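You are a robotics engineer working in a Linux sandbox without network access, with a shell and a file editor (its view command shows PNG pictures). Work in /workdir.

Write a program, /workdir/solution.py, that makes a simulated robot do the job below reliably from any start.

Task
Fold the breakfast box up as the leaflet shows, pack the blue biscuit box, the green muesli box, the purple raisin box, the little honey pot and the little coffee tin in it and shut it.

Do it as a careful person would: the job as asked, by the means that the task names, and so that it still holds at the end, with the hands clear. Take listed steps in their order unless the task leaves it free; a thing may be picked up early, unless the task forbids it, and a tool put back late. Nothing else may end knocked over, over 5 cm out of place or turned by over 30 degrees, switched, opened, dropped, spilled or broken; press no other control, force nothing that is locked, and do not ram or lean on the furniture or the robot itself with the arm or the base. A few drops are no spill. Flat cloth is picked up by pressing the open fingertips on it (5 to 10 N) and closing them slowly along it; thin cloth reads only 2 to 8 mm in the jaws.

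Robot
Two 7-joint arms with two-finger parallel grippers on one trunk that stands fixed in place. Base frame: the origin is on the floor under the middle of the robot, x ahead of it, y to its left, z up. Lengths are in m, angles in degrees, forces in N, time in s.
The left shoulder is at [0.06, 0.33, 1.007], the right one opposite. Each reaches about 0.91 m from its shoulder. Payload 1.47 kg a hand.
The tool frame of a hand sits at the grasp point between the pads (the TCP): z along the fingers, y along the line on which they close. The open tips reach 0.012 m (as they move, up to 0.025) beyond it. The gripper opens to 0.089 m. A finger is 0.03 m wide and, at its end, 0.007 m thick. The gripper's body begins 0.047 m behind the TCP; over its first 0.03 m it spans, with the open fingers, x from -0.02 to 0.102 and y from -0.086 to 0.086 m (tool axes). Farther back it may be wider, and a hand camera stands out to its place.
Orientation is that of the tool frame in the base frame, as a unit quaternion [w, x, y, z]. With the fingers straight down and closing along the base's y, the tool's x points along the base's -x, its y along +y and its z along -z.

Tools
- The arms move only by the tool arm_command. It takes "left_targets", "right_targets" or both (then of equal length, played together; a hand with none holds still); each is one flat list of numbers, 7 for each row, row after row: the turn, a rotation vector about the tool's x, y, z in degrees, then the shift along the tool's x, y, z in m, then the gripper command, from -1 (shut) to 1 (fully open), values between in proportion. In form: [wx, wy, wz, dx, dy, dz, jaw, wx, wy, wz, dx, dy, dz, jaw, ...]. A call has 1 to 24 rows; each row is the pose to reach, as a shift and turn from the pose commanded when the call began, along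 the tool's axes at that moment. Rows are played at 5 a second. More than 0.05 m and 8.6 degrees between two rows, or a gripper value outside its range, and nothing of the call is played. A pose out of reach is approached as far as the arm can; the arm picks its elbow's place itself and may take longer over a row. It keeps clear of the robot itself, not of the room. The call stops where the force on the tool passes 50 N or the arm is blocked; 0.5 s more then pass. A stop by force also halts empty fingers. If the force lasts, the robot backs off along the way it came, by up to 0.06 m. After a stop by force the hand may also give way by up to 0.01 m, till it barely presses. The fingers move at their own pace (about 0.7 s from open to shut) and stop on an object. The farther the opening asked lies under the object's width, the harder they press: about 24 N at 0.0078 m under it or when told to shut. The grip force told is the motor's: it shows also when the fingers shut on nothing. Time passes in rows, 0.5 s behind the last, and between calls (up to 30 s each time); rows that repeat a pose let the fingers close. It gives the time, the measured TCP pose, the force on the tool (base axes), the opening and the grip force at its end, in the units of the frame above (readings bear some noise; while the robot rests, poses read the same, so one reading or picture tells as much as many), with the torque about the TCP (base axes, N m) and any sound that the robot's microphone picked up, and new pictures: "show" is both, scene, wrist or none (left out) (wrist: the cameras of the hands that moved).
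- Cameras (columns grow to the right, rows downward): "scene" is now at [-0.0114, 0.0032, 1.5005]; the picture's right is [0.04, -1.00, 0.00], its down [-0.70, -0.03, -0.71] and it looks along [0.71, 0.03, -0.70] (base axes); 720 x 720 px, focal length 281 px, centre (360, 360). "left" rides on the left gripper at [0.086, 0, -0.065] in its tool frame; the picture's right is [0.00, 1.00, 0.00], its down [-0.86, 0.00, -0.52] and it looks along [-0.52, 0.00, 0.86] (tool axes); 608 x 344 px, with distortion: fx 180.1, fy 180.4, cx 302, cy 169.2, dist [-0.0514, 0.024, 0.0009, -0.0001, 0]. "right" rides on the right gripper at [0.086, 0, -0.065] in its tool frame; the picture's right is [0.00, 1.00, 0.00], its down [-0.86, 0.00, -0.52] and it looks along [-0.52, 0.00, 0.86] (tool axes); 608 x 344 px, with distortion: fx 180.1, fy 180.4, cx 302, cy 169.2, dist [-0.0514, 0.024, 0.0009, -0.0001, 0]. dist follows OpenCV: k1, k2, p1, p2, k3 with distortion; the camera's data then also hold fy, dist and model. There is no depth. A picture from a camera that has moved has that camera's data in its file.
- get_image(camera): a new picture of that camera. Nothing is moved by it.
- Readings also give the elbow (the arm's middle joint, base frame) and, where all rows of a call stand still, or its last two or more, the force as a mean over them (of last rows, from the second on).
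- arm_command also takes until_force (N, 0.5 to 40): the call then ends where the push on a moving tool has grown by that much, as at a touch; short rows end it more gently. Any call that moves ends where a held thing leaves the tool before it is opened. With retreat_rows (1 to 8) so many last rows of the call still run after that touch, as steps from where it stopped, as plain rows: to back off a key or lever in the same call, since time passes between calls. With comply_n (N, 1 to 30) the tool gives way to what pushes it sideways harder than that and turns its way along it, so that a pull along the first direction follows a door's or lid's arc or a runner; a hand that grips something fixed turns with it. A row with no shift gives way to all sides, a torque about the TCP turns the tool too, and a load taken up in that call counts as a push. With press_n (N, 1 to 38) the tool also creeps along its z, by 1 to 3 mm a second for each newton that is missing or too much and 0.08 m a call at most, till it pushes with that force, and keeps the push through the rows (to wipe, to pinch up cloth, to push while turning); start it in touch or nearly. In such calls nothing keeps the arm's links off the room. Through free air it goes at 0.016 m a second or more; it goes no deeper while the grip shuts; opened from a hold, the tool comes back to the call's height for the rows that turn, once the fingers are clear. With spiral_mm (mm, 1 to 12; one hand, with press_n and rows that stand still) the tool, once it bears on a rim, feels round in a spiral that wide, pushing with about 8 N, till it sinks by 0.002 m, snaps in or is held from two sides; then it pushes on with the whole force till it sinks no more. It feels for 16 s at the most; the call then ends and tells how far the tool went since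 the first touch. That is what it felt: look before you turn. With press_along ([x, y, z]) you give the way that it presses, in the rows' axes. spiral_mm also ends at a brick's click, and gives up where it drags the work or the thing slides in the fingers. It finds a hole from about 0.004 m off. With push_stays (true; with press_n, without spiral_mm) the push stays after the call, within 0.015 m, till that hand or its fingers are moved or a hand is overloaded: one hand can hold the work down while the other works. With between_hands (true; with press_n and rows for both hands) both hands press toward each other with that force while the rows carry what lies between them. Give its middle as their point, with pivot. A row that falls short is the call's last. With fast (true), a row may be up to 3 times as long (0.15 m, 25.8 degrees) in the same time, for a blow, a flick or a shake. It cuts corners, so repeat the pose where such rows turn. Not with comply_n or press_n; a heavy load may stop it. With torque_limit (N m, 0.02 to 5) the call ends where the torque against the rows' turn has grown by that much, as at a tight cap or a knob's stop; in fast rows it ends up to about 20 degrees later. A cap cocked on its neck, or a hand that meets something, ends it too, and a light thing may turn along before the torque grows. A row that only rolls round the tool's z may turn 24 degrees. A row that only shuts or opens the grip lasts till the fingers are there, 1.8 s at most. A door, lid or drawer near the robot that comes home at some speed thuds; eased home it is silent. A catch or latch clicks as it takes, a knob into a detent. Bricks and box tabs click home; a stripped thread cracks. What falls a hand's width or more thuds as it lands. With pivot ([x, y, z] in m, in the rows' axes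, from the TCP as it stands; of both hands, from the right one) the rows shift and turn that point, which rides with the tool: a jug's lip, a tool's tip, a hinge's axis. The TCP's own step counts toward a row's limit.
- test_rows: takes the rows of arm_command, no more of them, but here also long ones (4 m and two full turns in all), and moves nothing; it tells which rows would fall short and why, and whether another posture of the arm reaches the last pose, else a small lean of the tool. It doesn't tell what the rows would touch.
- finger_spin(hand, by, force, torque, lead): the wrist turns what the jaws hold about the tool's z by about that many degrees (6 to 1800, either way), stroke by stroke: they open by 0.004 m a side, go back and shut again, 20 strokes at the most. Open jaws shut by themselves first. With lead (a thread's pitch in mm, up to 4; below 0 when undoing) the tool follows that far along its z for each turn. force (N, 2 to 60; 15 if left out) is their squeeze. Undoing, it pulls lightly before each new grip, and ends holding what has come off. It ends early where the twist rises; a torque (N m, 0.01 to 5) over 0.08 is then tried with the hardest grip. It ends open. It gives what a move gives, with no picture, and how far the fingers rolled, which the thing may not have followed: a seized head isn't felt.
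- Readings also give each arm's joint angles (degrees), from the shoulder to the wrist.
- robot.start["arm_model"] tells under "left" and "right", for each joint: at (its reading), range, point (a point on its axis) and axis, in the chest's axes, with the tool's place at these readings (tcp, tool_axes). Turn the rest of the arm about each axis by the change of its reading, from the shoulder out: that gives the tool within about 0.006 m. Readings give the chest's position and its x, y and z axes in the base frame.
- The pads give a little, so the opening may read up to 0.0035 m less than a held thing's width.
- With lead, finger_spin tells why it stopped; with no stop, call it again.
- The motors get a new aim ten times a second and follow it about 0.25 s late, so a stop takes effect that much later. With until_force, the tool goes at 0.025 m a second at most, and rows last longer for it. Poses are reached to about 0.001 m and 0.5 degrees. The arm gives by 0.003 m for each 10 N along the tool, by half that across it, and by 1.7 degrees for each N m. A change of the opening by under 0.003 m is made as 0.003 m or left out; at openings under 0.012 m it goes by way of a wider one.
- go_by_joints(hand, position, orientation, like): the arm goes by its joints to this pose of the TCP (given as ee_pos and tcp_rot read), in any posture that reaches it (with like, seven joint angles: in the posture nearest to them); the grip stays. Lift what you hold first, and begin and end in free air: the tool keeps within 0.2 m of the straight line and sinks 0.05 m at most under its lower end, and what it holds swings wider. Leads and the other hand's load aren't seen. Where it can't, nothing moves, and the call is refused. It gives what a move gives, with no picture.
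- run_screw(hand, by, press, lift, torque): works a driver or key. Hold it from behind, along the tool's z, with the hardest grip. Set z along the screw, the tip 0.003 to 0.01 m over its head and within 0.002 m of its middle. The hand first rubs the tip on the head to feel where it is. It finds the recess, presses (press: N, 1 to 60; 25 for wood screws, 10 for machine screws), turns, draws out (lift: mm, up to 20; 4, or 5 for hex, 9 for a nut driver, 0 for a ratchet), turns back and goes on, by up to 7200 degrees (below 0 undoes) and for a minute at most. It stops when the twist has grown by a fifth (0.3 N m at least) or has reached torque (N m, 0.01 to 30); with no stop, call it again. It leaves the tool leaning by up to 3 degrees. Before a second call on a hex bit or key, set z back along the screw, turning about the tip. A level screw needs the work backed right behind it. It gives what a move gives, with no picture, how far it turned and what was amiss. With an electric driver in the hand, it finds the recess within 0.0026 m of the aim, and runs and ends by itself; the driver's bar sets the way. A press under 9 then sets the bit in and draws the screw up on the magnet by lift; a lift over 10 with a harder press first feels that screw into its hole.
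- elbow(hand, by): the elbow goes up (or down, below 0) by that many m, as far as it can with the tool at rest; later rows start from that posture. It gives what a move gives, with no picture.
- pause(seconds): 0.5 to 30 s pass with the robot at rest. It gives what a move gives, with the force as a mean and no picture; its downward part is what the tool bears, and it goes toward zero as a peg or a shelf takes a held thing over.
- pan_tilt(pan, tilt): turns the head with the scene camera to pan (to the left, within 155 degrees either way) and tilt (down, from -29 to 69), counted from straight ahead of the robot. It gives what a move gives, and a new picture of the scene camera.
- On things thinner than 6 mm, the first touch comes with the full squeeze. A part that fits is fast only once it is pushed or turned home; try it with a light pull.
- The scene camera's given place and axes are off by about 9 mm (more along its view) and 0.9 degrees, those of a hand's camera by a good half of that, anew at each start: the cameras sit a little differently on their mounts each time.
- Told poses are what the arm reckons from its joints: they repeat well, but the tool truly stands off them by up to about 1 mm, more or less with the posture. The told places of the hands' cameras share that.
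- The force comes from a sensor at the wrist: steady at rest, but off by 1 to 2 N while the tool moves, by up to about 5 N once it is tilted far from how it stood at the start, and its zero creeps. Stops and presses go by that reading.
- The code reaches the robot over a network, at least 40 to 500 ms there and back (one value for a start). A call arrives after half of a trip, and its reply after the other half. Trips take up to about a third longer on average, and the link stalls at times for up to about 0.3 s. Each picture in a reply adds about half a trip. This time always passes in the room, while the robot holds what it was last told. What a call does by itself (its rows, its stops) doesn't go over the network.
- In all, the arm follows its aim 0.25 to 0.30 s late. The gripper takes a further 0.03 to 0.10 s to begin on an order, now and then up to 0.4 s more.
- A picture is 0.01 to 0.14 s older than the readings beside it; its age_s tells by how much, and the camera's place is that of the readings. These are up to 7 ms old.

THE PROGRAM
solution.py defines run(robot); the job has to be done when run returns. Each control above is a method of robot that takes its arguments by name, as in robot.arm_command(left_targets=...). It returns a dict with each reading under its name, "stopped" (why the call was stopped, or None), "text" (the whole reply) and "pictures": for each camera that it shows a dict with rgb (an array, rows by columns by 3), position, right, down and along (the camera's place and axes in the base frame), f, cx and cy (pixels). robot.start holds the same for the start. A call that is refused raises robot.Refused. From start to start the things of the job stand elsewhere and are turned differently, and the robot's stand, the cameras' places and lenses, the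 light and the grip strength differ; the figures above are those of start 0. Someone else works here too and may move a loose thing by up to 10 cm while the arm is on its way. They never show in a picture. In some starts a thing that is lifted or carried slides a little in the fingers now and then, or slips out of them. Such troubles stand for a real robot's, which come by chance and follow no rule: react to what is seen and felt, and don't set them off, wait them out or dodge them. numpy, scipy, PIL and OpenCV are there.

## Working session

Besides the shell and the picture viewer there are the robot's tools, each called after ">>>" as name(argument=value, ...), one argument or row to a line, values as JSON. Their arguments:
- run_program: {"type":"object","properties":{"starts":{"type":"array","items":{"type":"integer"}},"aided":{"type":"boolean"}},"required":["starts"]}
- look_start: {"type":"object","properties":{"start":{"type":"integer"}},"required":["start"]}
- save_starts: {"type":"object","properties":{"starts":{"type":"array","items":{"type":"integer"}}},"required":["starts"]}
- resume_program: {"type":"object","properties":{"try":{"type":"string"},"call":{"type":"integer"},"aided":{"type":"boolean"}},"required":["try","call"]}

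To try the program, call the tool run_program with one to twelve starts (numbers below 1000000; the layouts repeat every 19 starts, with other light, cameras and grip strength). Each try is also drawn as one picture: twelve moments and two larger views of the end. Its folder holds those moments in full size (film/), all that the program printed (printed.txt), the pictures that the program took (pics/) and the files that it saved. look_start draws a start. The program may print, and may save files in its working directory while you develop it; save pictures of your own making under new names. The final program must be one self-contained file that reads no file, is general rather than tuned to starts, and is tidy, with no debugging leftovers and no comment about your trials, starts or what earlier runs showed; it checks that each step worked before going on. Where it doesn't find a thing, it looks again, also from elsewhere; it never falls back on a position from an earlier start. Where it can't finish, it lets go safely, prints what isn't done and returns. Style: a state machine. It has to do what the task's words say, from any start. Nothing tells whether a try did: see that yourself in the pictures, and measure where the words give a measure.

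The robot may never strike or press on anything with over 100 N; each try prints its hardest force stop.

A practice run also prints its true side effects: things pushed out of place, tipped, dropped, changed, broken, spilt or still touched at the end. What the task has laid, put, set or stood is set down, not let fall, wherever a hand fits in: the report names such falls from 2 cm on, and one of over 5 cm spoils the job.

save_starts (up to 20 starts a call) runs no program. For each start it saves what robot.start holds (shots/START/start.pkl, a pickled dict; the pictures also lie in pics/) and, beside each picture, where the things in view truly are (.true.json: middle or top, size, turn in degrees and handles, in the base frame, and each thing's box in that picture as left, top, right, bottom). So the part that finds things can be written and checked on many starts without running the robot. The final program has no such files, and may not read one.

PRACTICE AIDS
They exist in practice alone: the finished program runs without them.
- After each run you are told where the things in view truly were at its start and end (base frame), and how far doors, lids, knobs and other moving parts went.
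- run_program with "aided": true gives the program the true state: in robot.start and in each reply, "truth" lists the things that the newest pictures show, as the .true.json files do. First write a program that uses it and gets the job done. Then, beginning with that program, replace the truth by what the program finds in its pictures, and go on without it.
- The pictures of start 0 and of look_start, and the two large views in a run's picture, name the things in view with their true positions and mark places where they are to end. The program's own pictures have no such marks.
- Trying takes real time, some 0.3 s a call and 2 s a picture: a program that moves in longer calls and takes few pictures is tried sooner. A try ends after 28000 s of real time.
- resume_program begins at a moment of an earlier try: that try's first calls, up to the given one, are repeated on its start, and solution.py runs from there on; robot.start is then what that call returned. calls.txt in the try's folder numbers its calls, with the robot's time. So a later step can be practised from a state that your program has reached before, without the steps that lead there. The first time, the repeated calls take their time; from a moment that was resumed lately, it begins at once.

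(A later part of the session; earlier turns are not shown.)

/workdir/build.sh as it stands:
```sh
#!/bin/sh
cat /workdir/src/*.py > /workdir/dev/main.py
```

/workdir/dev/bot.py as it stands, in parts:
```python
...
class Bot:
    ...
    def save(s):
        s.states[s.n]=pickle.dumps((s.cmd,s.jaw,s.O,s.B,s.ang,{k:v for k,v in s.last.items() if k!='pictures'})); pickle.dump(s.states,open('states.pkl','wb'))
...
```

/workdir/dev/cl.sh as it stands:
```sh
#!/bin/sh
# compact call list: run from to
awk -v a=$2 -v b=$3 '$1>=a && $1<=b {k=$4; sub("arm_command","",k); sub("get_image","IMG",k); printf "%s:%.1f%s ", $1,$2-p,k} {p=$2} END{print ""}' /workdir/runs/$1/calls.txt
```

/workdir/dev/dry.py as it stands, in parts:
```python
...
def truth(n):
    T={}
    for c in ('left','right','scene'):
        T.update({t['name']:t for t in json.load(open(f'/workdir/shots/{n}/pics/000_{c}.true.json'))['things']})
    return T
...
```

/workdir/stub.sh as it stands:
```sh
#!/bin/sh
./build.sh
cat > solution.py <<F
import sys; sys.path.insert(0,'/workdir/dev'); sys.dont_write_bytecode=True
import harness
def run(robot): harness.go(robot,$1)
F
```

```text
truly, at the start (base frame, m): breakfast box middle [0.5, -0.082, 0.741], turned -84.0 degrees; blue biscuit box middle [0.702, 0.236, 0.75], turned 6.0 degrees; breakfast box inside top [0.501, -0.081, 0.743], turned -84.0 degrees; green muesli box middle [0.622, -0.304, 0.75], turned -153.0 degrees; purple raisin box middle [0.582, 0.238, 0.749], turned 155.0 degrees; little honey pot middle [0.535, -0.399, 0.75], turned 70.0 degrees; little coffee tin middle [0.778, 0.092, 0.75], turned -45.0 degrees; breakfast box right back ear middle [0.603, -0.198, 0.741], turned to 0.0 degrees (shut 90.0, open 0.0); breakfast box right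 side middle [0.512, -0.208, 0.741], turned to 0.0 degrees (shut 90.0, open 0.0); breakfast box right lid wing middle [0.692, -0.179, 0.741], turned to 0.0 degrees (shut 90.0, open 0.0); breakfast box right front ear middle [0.42, -0.217, 0.741], turned to -0.0 degrees (shut 90.0, open 0.0); breakfast box back wall middle [0.591, -0.073, 0.741], turned to -0.0 degrees (shut 90.0, open 0.0); breakfast box lid middle [0.677, -0.064, 0.741], turned to -0.0 degrees (shut 90.0, open 0.0); breakfast box front wall middle [0.408, -0.091, 0.741], turned to -0.0 degrees (shut 90.0, open 0.0); box leaflet middle [0.893, -0.479, 0.873], turned -110.0 degrees; breakfast box wall top middle [0.38, -0.094, 0.741], turned to -0.0 degrees (shut 90.0, open 0.0)
truly, at the end (base frame, m): breakfast box middle [0.49, -0.102, 0.741], turned 0.0 degrees; breakfast box inside top [0.49, -0.1, 0.743], turned 0.0 degrees; little coffee tin middle [0.428, -0.127, 0.753], turned -25.0 degrees; breakfast box wall top middle [0.49, -0.166, 0.792], turned to 87.6 degrees (shut 90.0, open 0.0); breakfast box front wall middle [0.49, -0.169, 0.767], turned to 89.4 degrees (shut 90.0, open 0.0); breakfast box inner wall middle [0.49, -0.162, 0.767], turned to 91.6 degrees (shut 90.0, open 0.0); breakfast box lid flap middle [0.49, -0.157, 0.772], turned to 87.4 degrees (shut 90.0, open 0.0); breakfast box left side middle [0.388, -0.102, 0.767], turned to 89.2 degrees (shut 90.0, open 0.0); breakfast box left lid wing middle [0.393, -0.098, 0.773], turned to 91.8 degrees (shut 90.0, open 0.0); breakfast box lid middle [0.49, -0.095, 0.792], turned to 92.2 degrees (shut 90.0, open 0.0); breakfast box left back ear middle [0.416, -0.039, 0.767], turned to 89.4 degrees (shut 90.0, open 0.0)
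truly, parts that move: breakfast box right back ear turns from 90 (shut) to 0 (open) degrees: 0 at the start, -2.1 to 151.8 on the way, 89.4 at the end; breakfast box right side turns from 90 (shut) to 0 (open) degrees: 0 at the start, 0 to 135.4 on the way, 89.2 at the end; breakfast box right lid wing turns from 90 (shut) to 0 (open) degrees: 0 at the start, 0 to 147 on the way, 87.8 at the end; breakfast box right front ear turns from 90 (shut) to 0 (open) degrees: -0 at the start, -2.1 to 150.2 on the way, 89.6 at the end; breakfast box back wall turns from 90 (shut) to 0 (open) degrees: -0 at the start, -1.5 to 90.5 on the way, 87.4 at the end; breakfast box lid turns from 90 (shut) to 0 (open) degrees: -0 at the start, -0.5 to 92.2 on the way, 92.2 at the end; breakfast box front wall turns from 90 (shut) to 0 (open) degrees: -0 at the start, -0.7 to 90.6 on the way, 89.4 at the end; breakfast box wall top turns from 90 (shut) to 0 (open) degrees: -0 at the start, -0 to 97.9 on the way, 87.6 at the end
Trouble in packing the things: the left hand has not got hold
The box is folded, packed and shut.

start 201: the program ran to its end; ended at 1390 s after 449 calls; force stops 0; side effects: none; picture: runs/063_start201/film.png
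truly, at the start (base frame, m): breakfast box middle [0.586, 0.031, 0.741], turned -98.0 degrees; blue biscuit box middle [0.504, 0.311, 0.75], turned 95.0 degrees; breakfast box inside top [0.588, 0.031, 0.743], turned -98.0 degrees; green muesli box middle [0.773, -0.315, 0.75], turned 84.0 degrees; purple raisin box middle [0.711, 0.213, 0.749], turned 43.0 degrees; little honey pot middle [0.785, -0.402, 0.75], turned -39.0 degrees; little coffee tin middle [0.635, 0.349, 0.75], turned -98.0 degrees; breakfast box left front ear middle [0.512, 0.169, 0.741], turned to -0.0 degrees (shut 90.0, open 0.0); breakfast box right front ear middle [0.477, -0.081, 0.741], turned to -0.0 degrees (shut 90.0, open 0.0); breakfast box right side middle [0.569, -0.094, 0.741], turned to 0.0 degrees (shut 90.0, open 0.0); breakfast box left side middle [0.604, 0.157, 0.741], turned to 0.0 degrees (shut 90.0, open 0.0); breakfast box wall top middle [0.467, 0.048, 0.741], turned to -0.0 degrees (shut 90.0, open 0.0); breakfast box front wall middle [0.495, 0.044, 0.741], turned to -0.0 degrees (shut 90.0, open 0.0); breakfast box inner wall middle [0.44, 0.052, 0.741], turned to -0.0 degrees (shut 90.0, open 0.0); breakfast box right back ear middle [0.659, -0.107, 0.741], turned to 0.0 degrees (shut 90.0, open 0.0); breakfast box left back ear middle [0.694, 0.144, 0.741], turned to 0.0 degrees (shut 90.0, open 0.0)
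truly, at the end (base frame, m): breakfast box middle [0.561, -0.101, 0.741], turned 0.0 degrees; blue biscuit box middle [0.519, -0.079, 0.753], turned 0.0 degrees; breakfast box inside top [0.561, -0.099, 0.743], turned 0.0 degrees; green muesli box middle [0.609, -0.078, 0.753], turned 0.0 degrees; purple raisin box middle [0.561, -0.129, 0.752], turned 0.0 degrees; little honey pot middle [0.624, -0.128, 0.753], turned -70.0 degrees; little coffee tin middle [0.499, -0.128, 0.753], turned 87.0 degrees; breakfast box wall top middle [0.56, -0.165, 0.792], turned to 80.7 degrees (shut 90.0, open 0.0); breakfast box left side middle [0.459, -0.101, 0.767], turned to 89.3 degrees (shut 90.0, open 0.0); breakfast box left lid wing middle [0.464, -0.097, 0.772], turned to 89.7 degrees (shut 90.0, open 0.0); breakfast box front wall middle [0.56, -0.168, 0.767], turned to 89.5 degrees (shut 90.0, open 0.0); breakfast box inner wall middle [0.56, -0.161, 0.768], turned to 98.4 degrees (shut 90.0, open 0.0); breakfast box lid flap middle [0.56, -0.157, 0.77], turned to 87.8 degrees (shut 90.0, open 0.0)
truly, parts that move: breakfast box left front ear turns from 90 (shut) to 0 (open) degrees: -0 at the start, -2.3 to 144.2 on the way, 89.6 at the end; breakfast box right front ear turns from 90 (shut) to 0 (open) degrees: -0 at the start, -1.7 to 143.6 on the way, 89.5 at the end; breakfast box right side turns from 90 (shut) to 0 (open) degrees: 0 at the start, 0 to 135.2 on the way, 89.3 at the end; breakfast box left side turns from 90 (shut) to 0 (open) degrees: 0 at the start, 0 to 135.5 on the way, 89.3 at the end; breakfast box wall top turns from 90 (shut) to 0 (open) degrees: -0 at the start, -0 to 98.2 on the way, 80.7 at the end; breakfast box front wall turns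 from 90 (shut) to 0 (open) degrees: -0 at the start, -0.1 to 90.6 on the way, 89.5 at the end; breakfast box inner wall turns from 90 (shut) to 0 (open) degrees: -0 at the start, -0 to 109.9 on the way, 98.4 at the end; breakfast box right back ear turns from 90 (shut) to 0 (open) degrees: 0 at the start, -1.7 to 151 on the way, 89.5 at the end
Trouble in locking the front wall: the right hand has not got hold
Trouble in packing the things: the blue biscuit box slipped out of the fingers
Trouble in packing the things: the little coffee tin slipped out of the fingers
The box is folded, packed and shut.

start 203: the program ran to its end; ended at 1214 s after 446 calls; force stops 0; side effects: none; picture: runs/063_start203/film.png
truly, at the start (base frame, m): breakfast box middle [0.633, -0.192, 0.741], turned 2.0 degrees; blue biscuit box middle [0.546, 0.18, 0.75], turned -77.0 degrees; breakfast box inside top [0.633, -0.191, 0.743], turned 2.0 degrees; green muesli box middle [0.762, -0.481, 0.75], turned 56.0 degrees; purple raisin box middle [0.676, 0.22, 0.749], turned 17.0 degrees; little honey pot middle [0.552, -0.433, 0.75], turned -21.0 degrees; little coffee tin middle [0.565, 0.356, 0.75], turned 105.0 degrees; breakfast box left front ear middle [0.509, -0.288, 0.741], turned to -0.0 degrees (shut 90.0, open 0.0); breakfast box left side middle [0.506, -0.196, 0.741], turned to 0.0 degrees (shut 90.0, open 0.0); breakfast box left lid wing middle [0.513, -0.014, 0.741], turned to 0.0 degrees (shut 90.0, open 0.0); breakfast box left back ear middle [0.504, -0.105, 0.741], turned to 0.0 degrees (shut 90.0, open 0.0); breakfast box lid flap middle [0.626, 0.068, 0.741], turned to 0.0 degrees (shut 90.0, open 0.0); breakfast box lid middle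 [0.628, -0.014, 0.741], turned to -0.0 degrees (shut 90.0, open 0.0); breakfast box front wall middle [0.636, -0.284, 0.741], turned to -0.0 degrees (shut 90.0, open 0.0); breakfast box wall top middle [0.636, -0.313, 0.741], turned to -0.0 degrees (shut 90.0, open 0.0); breakfast box inner wall middle [0.637, -0.34, 0.741], turned to -0.0 degrees (shut 90.0, open 0.0)
truly, at the end (base frame, m): breakfast box middle [0.562, -0.105, 0.741], turned 0.0 degrees; blue biscuit box middle [0.519, -0.076, 0.753], turned 180.0 degrees; breakfast box inside top [0.562, -0.103, 0.743], turned 0.0 degrees; green muesli box middle [0.608, -0.079, 0.753], turned 0.0 degrees; purple raisin box middle [0.561, -0.13, 0.752], turned -1.0 degrees; little honey pot middle [0.623, -0.129, 0.753], turned -52.0 degrees; little coffee tin middle [0.5, -0.13, 0.753], turned 45.0 degrees; breakfast box wall top middle [0.561, -0.168, 0.792], turned to 85.8 degrees (shut 90.0, open 0.0); breakfast box left side middle [0.46, -0.104, 0.767], turned to 89.5 degrees (shut 90.0, open 0.0); breakfast box left lid wing middle [0.465, -0.099, 0.771], turned to 90.3 degrees (shut 90.0, open 0.0); breakfast box front wall middle [0.561, -0.171, 0.767], turned to 89.4 degrees (shut 90.0, open 0.0); breakfast box inner wall middle [0.561, -0.164, 0.767], turned to 93.4 degrees (shut 90.0, open 0.0); breakfast box lid flap middle [0.561, -0.16, 0.767], turned to 85.6 degrees (shut 90.0, open 0.0)
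truly, parts that move: breakfast box left front ear turns from 90 (shut) to 0 (open) degrees: -0 at the start, -5.2 to 143.9 on the way, 89.6 at the end; breakfast box left side turns from 90 (shut) to 0 (open) degrees: 0 at the start, 0 to 137.1 on the way, 89.5 at the end; breakfast box left lid wing turns from 90 (shut) to 0 (open) degrees: 0 at the start, 0 to 152.7 on the way, 90.3 at the end; breakfast box left back ear turns from 90 (shut) to 0 (open) degrees: 0 at the start, -5.2 to 152.5 on the way, 89.5 at the end; breakfast box lid flap turns from 90 (shut) to 0 (open) degrees: 0 at the start, 0 to 112.9 on the way, 85.6 at the end; breakfast box lid turns from 90 (shut) to 0 (open) degrees: -0 at the start, -0.4 to 94.2 on the way, 94.2 at the end; breakfast box front wall turns from 90 (shut) to 0 (open) degrees: -0 at the start, -0.1 to 90.7 on the way, 89.4 at the end; breakfast box wall top turns from 90 (shut) to 0 (open) degrees: -0 at the start, -0 to 98.3 on the way, 85.8 at the end
The box is folded, packed and shut.

start 205: the program ran to its end; ended at 1181 s after 403 calls; force stops 0; side effects: none; picture: runs/063_start205/film.png
truly, at the start (base frame, m): breakfast box middle [0.531, -0.179, 0.741], turned -106.0 degrees; blue biscuit box middle [0.613, 0.145, 0.75], turned -113.0 degrees; breakfast box inside top [0.533, -0.18, 0.743], turned -106.0 degrees; green muesli box middle [0.671, -0.461, 0.75], turned -156.0 degrees; purple raisin box middle [0.442, 0.134, 0.749], turned -132.0 degrees; little honey pot middle [0.499, -0.415, 0.75], turned 127.0 degrees; little coffee tin middle [0.635, 0.034, 0.75], turned -65.0 degrees; breakfast box right front ear middle [0.408, -0.276, 0.741], turned to -0.0 degrees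 (shut 90.0, open 0.0); breakfast box left front ear middle [0.476, -0.033, 0.741], turned to -0.0 degrees (shut 90.0, open 0.0); breakfast box right side middle [0.497, -0.301, 0.741], turned to 0.0 degrees (shut 90.0, open 0.0); breakfast box wall top middle [0.415, -0.147, 0.741], turned to -0.0 degrees (shut 90.0, open 0.0); breakfast box inner wall middle [0.389, -0.139, 0.741], turned to -0.0 degrees (shut 90.0, open 0.0); breakfast box front wall middle [0.443, -0.155, 0.741], turned to -0.0 degrees (shut 90.0, open 0.0); breakfast box left side middle [0.565, -0.057, 0.741], turned to 0.0 degrees (shut 90.0, open 0.0); breakfast box right back ear middle [0.585, -0.326, 0.741], turned to 0.0 degrees (shut 90.0, open 0.0); breakfast box back wall middle [0.62, -0.204, 0.741], turned to -0.0 degrees (shut 90.0, open 0.0)
truly, at the end (base frame, m): breakfast box middle [0.49, -0.105, 0.741], turned -1.0 degrees; blue biscuit box middle [0.446, -0.079, 0.753], turned 180.0 degrees; breakfast box inside top [0.49, -0.103, 0.743], turned -1.0 degrees; green muesli box middle [0.537, -0.081, 0.753], turned 180.0 degrees; purple raisin box middle [0.489, -0.133, 0.752], turned 179.0 degrees; little honey pot middle [0.553, -0.132, 0.753], turned 97.0 degrees; little coffee tin middle [0.427, -0.13, 0.753], turned -126.0 degrees; breakfast box wall top middle [0.489, -0.169, 0.792], turned to 87.8 degrees (shut 90.0, open 0.0); breakfast box front wall middle [0.489, -0.172, 0.767], turned to 89.4 degrees (shut 90.0, open 0.0); breakfast box lid flap middle [0.489, -0.16, 0.775], turned to 88.6 degrees (shut 90.0, open 0.0); breakfast box inner wall middle [0.489, -0.165, 0.767], turned to 91.3 degrees (shut 90.0, open 0.0); breakfast box left side middle [0.388,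 -0.104, 0.767], turned to 89.4 degrees (shut 90.0, open 0.0); breakfast box left lid wing middle [0.395, -0.1, 0.775], turned to 94.8 degrees (shut 90.0, open 0.0); breakfast box lid middle [0.49, -0.098, 0.794], turned to 90.8 degrees (shut 90.0, open 0.0); breakfast box left back ear middle [0.417, -0.041, 0.767], turned to 89.4 degrees (shut 90.0, open 0.0)
truly, parts that move: breakfast box right front ear turns from 90 (shut) to 0 (open) degrees: -0 at the start, -2.1 to 143 on the way, 89.6 at the end; breakfast box left front ear turns from 90 (shut) to 0 (open) degrees: -0 at the start, -3.1 to 143.9 on the way, 89.6 at the end; breakfast box right side turns from 90 (shut) to 0 (open) degrees: 0 at the start, 0 to 135.4 on the way, 89.2 at the end; breakfast box wall top turns from 90 (shut) to 0 (open) degrees: -0 at the start, -0 to 98.1 on the way, 87.8 at the end; breakfast box inner wall turns from 90 (shut) to 0 (open) degrees: -0 at the start, -0 to 109.1 on the way, 91.3 at the end; breakfast box front wall turns from 90 (shut) to 0 (open) degrees: -0 at the start, -0.1 to 90.8 on the way, 89.4 at the end; breakfast box left side turns from 90 (shut) to 0 (open) degrees: 0 at the start, 0 to 136.1 on the way, 89.4 at the end; breakfast box right back ear turns from 90 (shut) to 0 (open) degrees: 0 at the start, -2.1 to 151.7 on the way, 89.4 at the end
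Trouble in packing the things: something is in the way of the right hand
The box is folded, packed and shut.

start 207: the program ran to its end; ended at 1079 s after 391 calls; force stops 0; side effects: none; picture: runs/063_start207/film.png
truly, at the start (base frame, m): breakfast box middle [0.591, -0.033, 0.741], turned -114.0 degrees; blue biscuit box middle [0.449, 0.244, 0.75], turned 31.0 degrees; breakfast box inside top [0.592, -0.033, 0.743], turned -114.0 degrees; green muesli box middle [0.381, -0.17, 0.75], turned 170.0 degrees; purple raisin box middle [0.694, 0.329, 0.749], turned 101.0 degrees; little honey pot middle [0.46, -0.189, 0.75], turned 82.0 degrees; little coffee tin middle [0.536, 0.198, 0.75], turned 71.0 degrees; breakfast box right front ear middle [0.454, -0.109, 0.741], turned to -0.0 degrees (shut 90.0, open 0.0); breakfast box right side middle [0.538, -0.148, 0.741], turned to 0.0 degrees (shut 90.0, open 0.0); breakfast box front wall middle [0.507, 0.005, 0.741], turned to -0.0 degrees (shut 90.0, open 0.0); breakfast box wall top middle [0.481, 0.017, 0.741], turned to -0.0 degrees (shut 90.0, open 0.0); breakfast box inner wall middle [0.456, 0.029, 0.741], turned to -0.0 degrees (shut 90.0, open 0.0); breakfast box right back ear middle [0.621, -0.185, 0.741], turned to 0.0 degrees (shut 90.0, open 0.0); breakfast box left front ear middle [0.559, 0.121, 0.741], turned to -0.0 degrees (shut 90.0, open 0.0); breakfast box back wall middle [0.674, -0.071, 0.741], turned to -0.0 degrees (shut 90.0, open 0.0); breakfast box right lid wing middle [0.708, -0.213, 0.741], turned to 0.0 degrees (shut 90.0, open 0.0)
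truly, at the end (base frame, m): breakfast box middle [0.487, -0.106, 0.741], turned -1.0 degrees; blue biscuit box middle [0.445, -0.081, 0.753], turned -1.0 degrees; breakfast box inside top [0.487, -0.104, 0.743], turned -1.0 degrees; green muesli box middle [0.536, -0.081, 0.753], turned 179.0 degrees; purple raisin box middle [0.487, -0.132, 0.752], turned -1.0 degrees; little honey pot middle [0.552, -0.132, 0.753], turned 52.0 degrees; little coffee tin middle [0.425, -0.132, 0.753], turned 10.0 degrees; breakfast box wall top middle [0.486, -0.17, 0.792], turned to 88.5 degrees (shut 90.0, open 0.0); breakfast box front wall middle [0.486, -0.173, 0.767], turned to 89.4 degrees (shut 90.0, open 0.0); breakfast box inner wall middle [0.486, -0.166, 0.767], turned to 90.7 degrees (shut 90.0, open 0.0); breakfast box lid flap middle [0.486, -0.161, 0.772], turned to 87.6 degrees (shut 90.0, open 0.0); breakfast box left side middle [0.385, -0.105, 0.767], turned to 89.4 degrees (shut 90.0, open 0.0); breakfast box left lid wing middle [0.391, -0.101, 0.774], turned to 95.1 degrees (shut 90.0, open 0.0); breakfast box lid middle [0.487, -0.099, 0.792], turned to 92.0 degrees (shut 90.0, open 0.0); breakfast box left back ear middle [0.413, -0.042, 0.767], turned to 89.4 degrees (shut 90.0, open 0.0)
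truly, parts that move: breakfast box right front ear turns from 90 (shut) to 0 (open) degrees: -0 at the start, -2.5 to 145 on the way, 89.6 at the end; breakfast box right side turns from 90 (shut) to 0 (open) degrees: 0 at the start, 0 to 135.6 on the way, 89.3 at the end; breakfast box front wall turns from 90 (shut) to 0 (open) degrees: -0 at the start, -0.1 to 90.7 on the way, 89.4 at the end; breakfast box wall top turns from 90 (shut) to 0 (open) degrees: -0 at the start, -0 to 98.1 on the way, 88.5 at the end; breakfast box inner wall turns from 90 (shut) to 0 (open) degrees: -0 at the start, -0 to 108.9 on the way, 90.7 at the end; breakfast box right back ear turns from 90 (shut) to 0 (open) degrees: 0 at the start, -2.5 to 152.3 on the way, 89.4 at the end; breakfast box left front ear turns from 90 (shut) to 0 (open) degrees: -0 at the start, -2.7 to 143.6 on the way, 89.6 at the end; breakfast box back wall turns from 90 (shut) to 0 (open) degrees: -0 at the start, -1.6 to 90.5 on the way, 87.4 at the end
The box is folded, packed and shut.

start 208: the program ran to its end; ended at 1293 s after 406 calls; force stops 0; side effects: none; picture: runs/063_start208/film.png
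truly, at the start (base frame, m): breakfast box middle [0.6, -0.204, 0.741], turned 153.0 degrees; blue biscuit box middle [0.629, 0.071, 0.75], turned 133.0 degrees; breakfast box inside top [0.599, -0.206, 0.743], turned 153.0 degrees; green muesli box middle [0.719, -0.528, 0.75], turned 98.0 degrees; purple raisin box middle [0.718, 0.039, 0.749], turned 41.0 degrees; little honey pot middle [0.411, -0.489, 0.75], turned -41.0 degrees; little coffee tin middle [0.423, 0.042, 0.75], turned 68.0 degrees; breakfast box right front ear middle [0.529, -0.064, 0.741], turned to -0.0 degrees (shut 90.0, open 0.0); breakfast box right side middle [0.487, -0.147, 0.741], turned to 0.0 degrees (shut 90.0, open 0.0); breakfast box right lid wing middle [0.415, -0.313, 0.741], turned to 0.0 degrees (shut 90.0, open 0.0); breakfast box lid flap middle [0.482, -0.436, 0.741], turned to 0.0 degrees (shut 90.0, open 0.0); breakfast box lid middle [0.519, -0.363, 0.741], turned to -0.0 degrees (shut 90.0, open 0.0); breakfast box right back ear middle [0.446, -0.228, 0.741], turned to 0.0 degrees (shut 90.0, open 0.0); breakfast box wall top middle [0.655, -0.097, 0.741], turned to -0.0 degrees (shut 90.0, open 0.0); breakfast box back wall middle [0.559, -0.286, 0.741], turned to -0.0 degrees (shut 90.0, open 0.0); breakfast box front wall middle [0.642, -0.122, 0.741], turned to -0.0 degrees (shut 90.0, open 0.0)
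truly, at the end (base frame, m): breakfast box middle [0.49, -0.104, 0.741], turned -1.0 degrees; blue biscuit box middle [0.448, -0.079, 0.753], turned -1.0 degrees; breakfast box inside top [0.49, -0.102, 0.743], turned -1.0 degrees; green muesli box middle [0.536, -0.081, 0.753], turned 0.0 degrees; purple raisin box middle [0.491, -0.128, 0.752], turned -1.0 degrees; little honey pot middle [0.552, -0.13, 0.753], turned -72.0 degrees; little coffee tin middle [0.428, -0.127, 0.753], turned 8.0 degrees; breakfast box wall top middle [0.489, -0.167, 0.792], turned to 86.5 degrees (shut 90.0, open 0.0); breakfast box front wall middle [0.489, -0.171, 0.767], turned to 89.4 degrees (shut 90.0, open 0.0); breakfast box inner wall middle [0.489, -0.163, 0.767], turned to 92.7 degrees (shut 90.0, open 0.0); breakfast box lid flap middle [0.489, -0.159, 0.772], turned to 89.1 degrees (shut 90.0, open 0.0); breakfast box left lid wing middle [0.393, -0.1, 0.774], turned to 90.6 degrees (shut 90.0, open 0.0); breakfast box left side middle [0.388, -0.103, 0.767], turned to 89.1 degrees (shut 90.0, open 0.0); breakfast box lid middle [0.49, -0.098, 0.792], turned to 90.7 degrees (shut 90.0, open 0.0); breakfast box left back ear middle [0.417, -0.039, 0.767], turned to 89.5 degrees (shut 90.0, open 0.0)
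truly, parts that move: breakfast box right front ear turns from 90 (shut) to 0 (open) degrees: -0 at the start, -1.6 to 144.3 on the way, 89.6 at the end; breakfast box right side turns from 90 (shut) to 0 (open) degrees: 0 at the start, 0 to 135.1 on the way, 89.1 at the end; breakfast box right lid wing turns from 90 (shut) to 0 (open) degrees: 0 at the start, 0 to 154.4 on the way, 91.4 at the end; breakfast box lid flap turns from 90 (shut) to 0 (open) degrees: 0 at the start, -0.3 to 112.9 on the way, 89.1 at the end; breakfast box lid turns from 90 (shut) to 0 (open) degrees: -0 at the start, -0.9 to 90.7 on the way, 90.7 at the end; breakfast box right back ear turns from 90 (shut) to 0 (open) degrees: 0 at the start, -1.6 to 151.8 on the way, 89.5 at the end; breakfast box wall top turns from 90 (shut) to 0 (open) degrees: -0 at the start, -0.1 to 97.9 on the way, 86.5 at the end; breakfast box back wall turns from 90 (shut) to 0 (open) degrees: -0 at the start, -1.5 to 90.5 on the way, 88.6 at the end
Trouble in packing the things: the right hand has not got hold
The box is folded, packed and shut.
```

```bash
cd /workdir && cat > dev/ends.py <<'EOF'
import sys,glob
from PIL import Image,ImageDraw
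ds=sorted(glob.glob('/workdir/runs/'+sys.argv[1])); W=Image.new('RGB',(300*6,215*((len(ds)+2)//3)))
for k,d in enumerate(ds):
    fs=sorted(f for f in glob.glob(d+'/pics/*.png') if 'scene' not in f)[-2:]
    for i,f in enumerate(fs):
        im=Image.open(f).convert('RGB').crop((150,10,450,225)); ImageDraw.Draw(im).text((3,3),d[-3:],fill=(255,255,0))
        W.paste(im,((k%3*2+i)*300,k//3*215))
W.save('/tmp/ends.png')
EOF
python3 dev/ends.py '063_*'
```

```text
(no output)
```

View /tmp/ends.png

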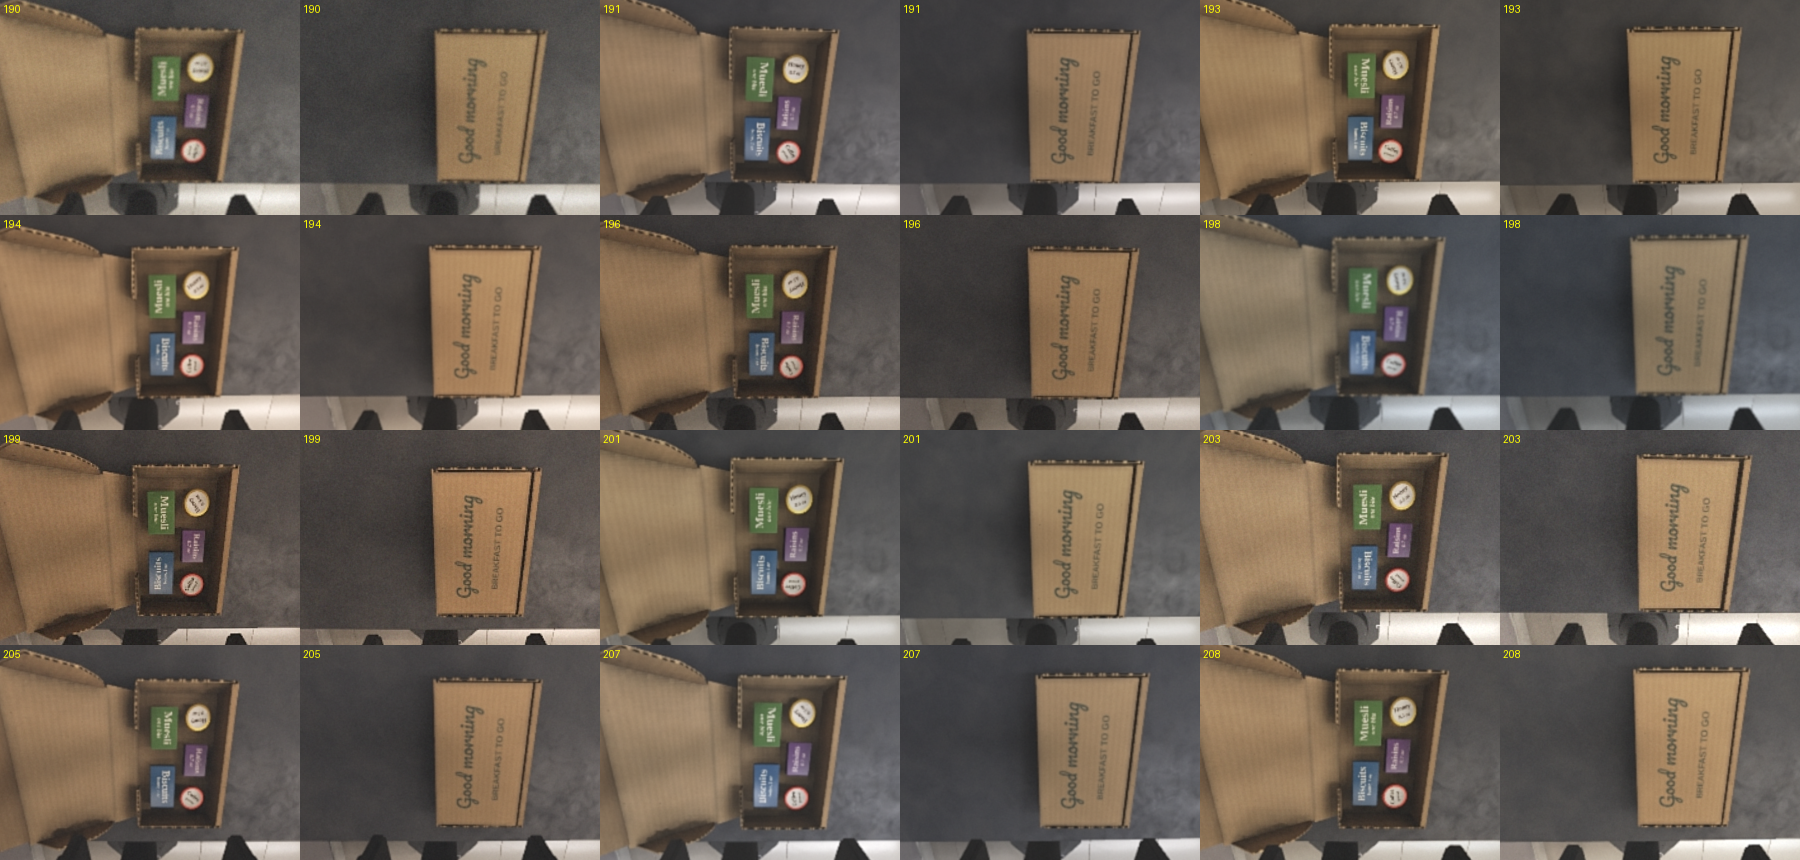

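```bash
cd /workdir && dev/cl.sh 063_start201 158 225; ls runs/063_start201/pics | grep png | awk -F_ '$1+0>185 && $1+0<270' | tr '\n' ' '; sed -n 168,230p src/c_plans.py
```

```text
158:1.4 159:3.7 160:4.2 161:1.5 162:1.3 163:4.9 164:4.8 165:5.7 166:1.8 167:3.9pause 168:5.5 169:3.5 170:4.2 171:5.7 172:2.3 173:5.0 174:6.9pause 175:2.3 176:6.8pause 177:2.7 178:3.1 179:3.5 180:1.2 181:4.0 182:1.4 183:4.0 184:0.4IMG 185:6.4 186:0.4IMG 187:5.3 188:1.4 189:3.1 190:1.8pause 191:1.8 192:1.1 193:2.4 194:0.3IMG 195:6.8 196:0.3IMG 197:5.3 198:1.6 199:3.0 200:1.8pause 201:1.9 202:1.0 203:3.9 204:4.0 205:0.4IMG 206:6.7 207:0.4IMG 208:5.4 209:3.1 210:2.3 211:2.8 212:2.9 213:2.3 214:0.4IMG 215:3.6 216:0.3IMG 217:5.9 218:3.9 219:2.3 220:3.4 221:2.9 222:8.2 223:4.2 224:2.3 225:5.9pause 
186_left.png 189_scene.png 222_left.png 224_scene.png 232_right.png 234_scene.png 243_left.png 245_scene.png 252_right.png 254_scene.png def on_panel(crease, radius, angle, off=0.0):
    """A point `off` outside a panel that rises from a crease along x at this angle to the table."""
    return crease + [0.0, radius * cosd(angle) + off * sind(angle), radius * sind(angle) - off * cosd(angle)]


def astride(box, inner, z, width):
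    """The fingers on both sides of the front wall, the inner one's face at y = `inner`."""
    return box.pose([0.02, inner - width / 2, z], attitude(0), width)


def curling(box, angles):
    """The moves that raise the front wall and crease its top, and the poses that then bring the fingers astride it."""
    lifter = Lifter('right', box, (0.0, -HALF_DEPTH), -90, 0.1045, 0.045)
    moves = lifter.lift(angles['front wall'], 80, 0.007) + [
        lifter.stroke([(0.01, 0.09), (0.0, 0.09), (-0.01, 0.088), (-0.02, 0.082), (-0.03, 0.074),
                       (-0.038, 0.064), (-0.04, 0.056), (-0.04, 0.048)], 0.004, wait=3),
        lifter.stroke([(-0.034, 0.08), (0.0, 0.11), (0.05, 0.12)], 0.006),
        travel('right', astride(box, -0.13, 0.12, 0.04)),
        stroke('right', [astride(box, -0.125, 0.08, 0.04), astride(box, -0.045, 0.08, 0.04)], 0.01)]
    return moves, [astride(box, -0.033, 0.065, 0.04)] + [astride(box, -0.03, z, 0.039) for z in (0.054, 0.046)]


def scooping(box, angles):
    """Like `curling`, for a wall that is curled already: the lower finger of the leaning hand pushes it up."""
    def around(angle, lean=45, width=0.07):
        finger = on_panel(np.array([0.02, -HALF_DEPTH, 0.0]), 0.04, 180 - angle, -0.002)
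        return box.pose(finger + width / 2 * np.array([0, cosd(lean), sind(lean)]), attitude(0, lean, -90), width)

    rising = [around(angle) for angle in np.linspace(min(angles['front wall'], 90) - 12, 90, 8)]
    return ([travel('right', drawn_back(rising[0], 0.07)), feel('right', rising[0]), stroke('right', rising, 0.006)],
            [around(90, 30, 0.05), around(90, 15, 0.041)])


def front_plan(box, angles):
    """Raises the front wall, rolls the inner wall over the ears and presses its tabs home."""
    wall = side_wall(-1, 0.028)
    holding = pinch('left', box, wall, 1, 0.006)
    pinched = holding[-1].paths['left'][-1]
    holding.append(stroke('left', [pressing('left', box.pose([*wall.spot, CARD], attitude(90)), 10)], 0.004))
    raising, rolling = (scooping if angles['wall top'] + angles['inner wall'] > 70 else curling)(box, angles)
    rolling += [astride(box, inner, z, inner + 0.069) for inner, z in (
        (-0.031, 0.038), (-0.034, 0.030), (-0.039, 0.024), (-0.043, 0.02), (-0.042, 0.014), (-0.042, 0.007))]
    squeezing = [astride(box, inner, 0.007, width) for inner, width in (
        (-0.045, 0.02), (-0.050, 0.012), (-0.055, 0.006), (-0.06, 0.0), (-0.063, 0.0)) for _ in range(4)]
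    return [*holding, *raising, stroke('right', rolling, 0.003), stroke('right', squeezing, wait=6),
            stroke('right', [astride(box, -0.063, 0.014, 0.0)] * 4, 0.002, wait=6, grip=0.0115),
            stroke('right', [astride(box, -0.048, z, 0.03) for z in (0.014, 0.014, 0.014, 0.08)], 0.03),
            *locking_plan(box), stroke('left', [pinched], 0.004), *let_go('left', pinched)]


def locking_plan(box, x=0.03):
    """Presses on the front wall's top, so that the inner wall's tabs go into their slots."""
    above, near, pressed = (box.pose([x, -0.0605, z], attitude(0)) for z in (0.085, 0.058, 0.038))
    return [travel('right', above), stroke('right', [near], 0.01), stroke('right', [pressed], 0.002, wait=1),
            stroke('right', [near], 0.005), stroke('right', [above])]


BACK_CREASE = np.array([0.0, HALF_DEPTH, CARD / 2])
LID_CREASE = np.array([0.0, HALF_DEPTH, 0.0513])
LID_DEPTH = 0.123


def back_plan(box):
```

```bash
cd /workdir && python3 - <<'EOF'
from PIL import Image
d='runs/063_start201/pics/'
W=Image.new('RGB',(1500,480))
for i,f in enumerate(['222_left','232_right','243_left']):
    im=Image.open(d+f+'.png').convert('RGB').crop((220,10,470,250)).resize((500,480),Image.LANCZOS); W.paste(im,(i*500,0))
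W.save('/tmp/m.png')
EOF
for r in 164 173 184; do grep -B3 -A7 "click" runs/062_start$r/log.txt | sed -E 's/ q\[[^]]*\]//g; s/front_wall>//' | cut -c1-150; echo; done | head -40
```

```text
179 work r(19,-64,80) F(0,1,0) w30 box(2,0,2;0,0) IW=103 WT=76
180 work>travel r(30,-61,85) F(0,1,0) w0
181 work r(30,-60,58) F(0,1,0) w0
182 work r(30,-59,52) F(-12,-2,28) w0 FW=90 IW=90 WT=90  ## heard: click, click
183 work>pause l(-100,28,2) F(2,-2,8) w3 r(30,-59,52) F(-13,-3,28) w0
184 work r(30,-61,58) F(0,1,0) w0
185 work r(29,-61,85) F(0,0,0) w0
186 work l(-101,28,5) F(0,0,0) w3 box(1,0,4;-1,1)
187 work l(-101,27,76) F(0,0,0) w34
== front_wall at 187 t=568 real=1134 cpu=30
188 go_home>travel l(-215,518,220) F(0,0,0) w89

171 work r(20,-63,80) F(0,0,0) w30 box(1,0,0;-0,0) IW=102 WT=76
172 work>travel r(30,-61,84) F(0,0,0) w0
173 work r(30,-60,58) F(1,0,0) w0
174 work r(31,-59,52) F(-11,-3,24) w0 FW=90 IW=90 WT=89  ## heard: click, click
175 work>pause l(-100,27,3) F(0,1,13) w3 r(31,-59,52) F(-10,-2,23) w0
176 work r(30,-61,57) F(1,0,0) w0
177 work r(29,-61,84) F(0,0,0) w0
178 work l(-101,28,6) F(0,0,0) w3 box(-0,0,2;-0,1)
179 work l(-101,28,77) F(0,1,0) w34
== front_wall at 179 t=549 real=1043 cpu=29
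180 go_home>travel r(-243,-381,218) F(0,0,0) w89

208 work r(20,-65,78) F(0,0,0) w30 box(2,-2,1;-0,0) IW=104 WT=75
209 work>travel r(30,-62,84) F(0,0,0) w0
210 work r(30,-62,56) F(0,0,0) w0
211 work r(31,-60,52) F(-12,-4,26) w0 IW=91 WT=88  ## heard: click, click
212 work>pause l(-100,27,4) F(2,1,12) w3 r(31,-60,52) F(-12,-3,25) w0
213 work r(30,-62,57) F(1,0,0) w0
214 work r(30,-62,84) F(0,0,0) w0
215 work l(-102,28,6) F(0,1,-1) w3 box(-0,-1,3;-0,1)
216 work l(-102,28,76) F(0,1,-1) w34
== front_wall at 216 t=592 real=1185 cpu=38
217 go_home>travel l(-236,460,219) F(0,1,-1) w88
```

View /tmp/m.png

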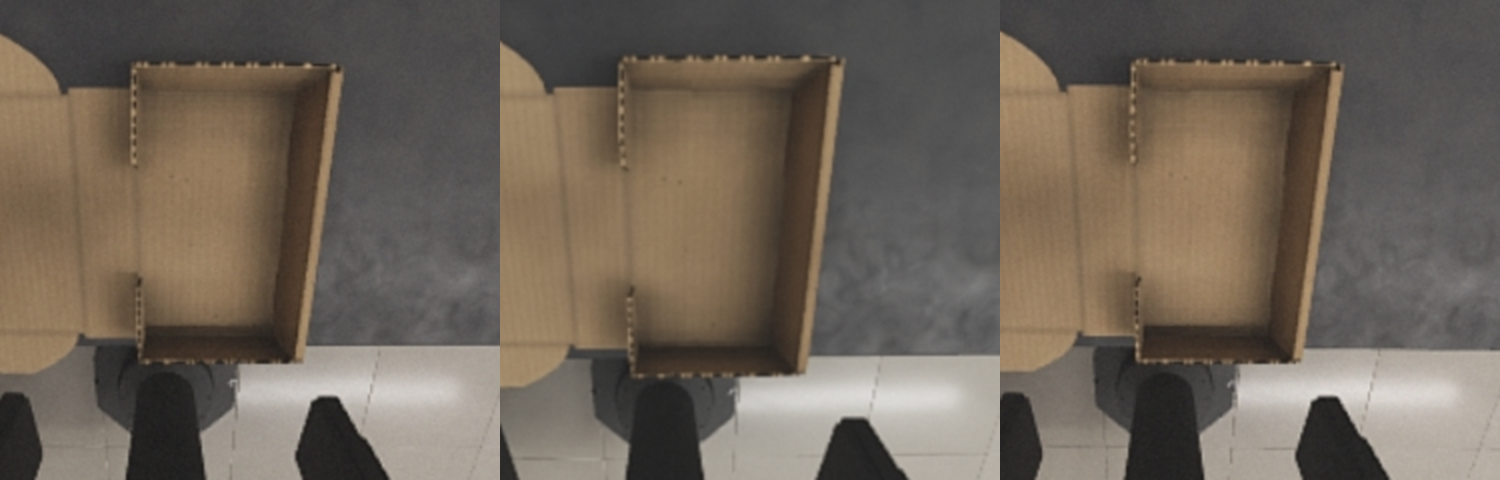

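```bash
cd /workdir && cat >> dev/harness.py <<'EOF'

def relock(job):
    t=job.robot.truth.get('breakfast box')
    if t and abs(t['centre'][0]-0.586)<0.002 and abs(t['centre'][1]-0.031)<0.002: return
    fp=M.front_plan
    def plan(box,angles):
        p=fp(box,angles)
        if job.tries['front wall']==0:
            i=next(i for i,m in enumerate(p) if m.grip==0.0115); p[i]=p[i]._replace(grip=0.05)
        return p
    M.front_plan=plan
EOF
./stub.sh "stop='back_wall',patch=harness.relock"
```

```text
(no output)
```

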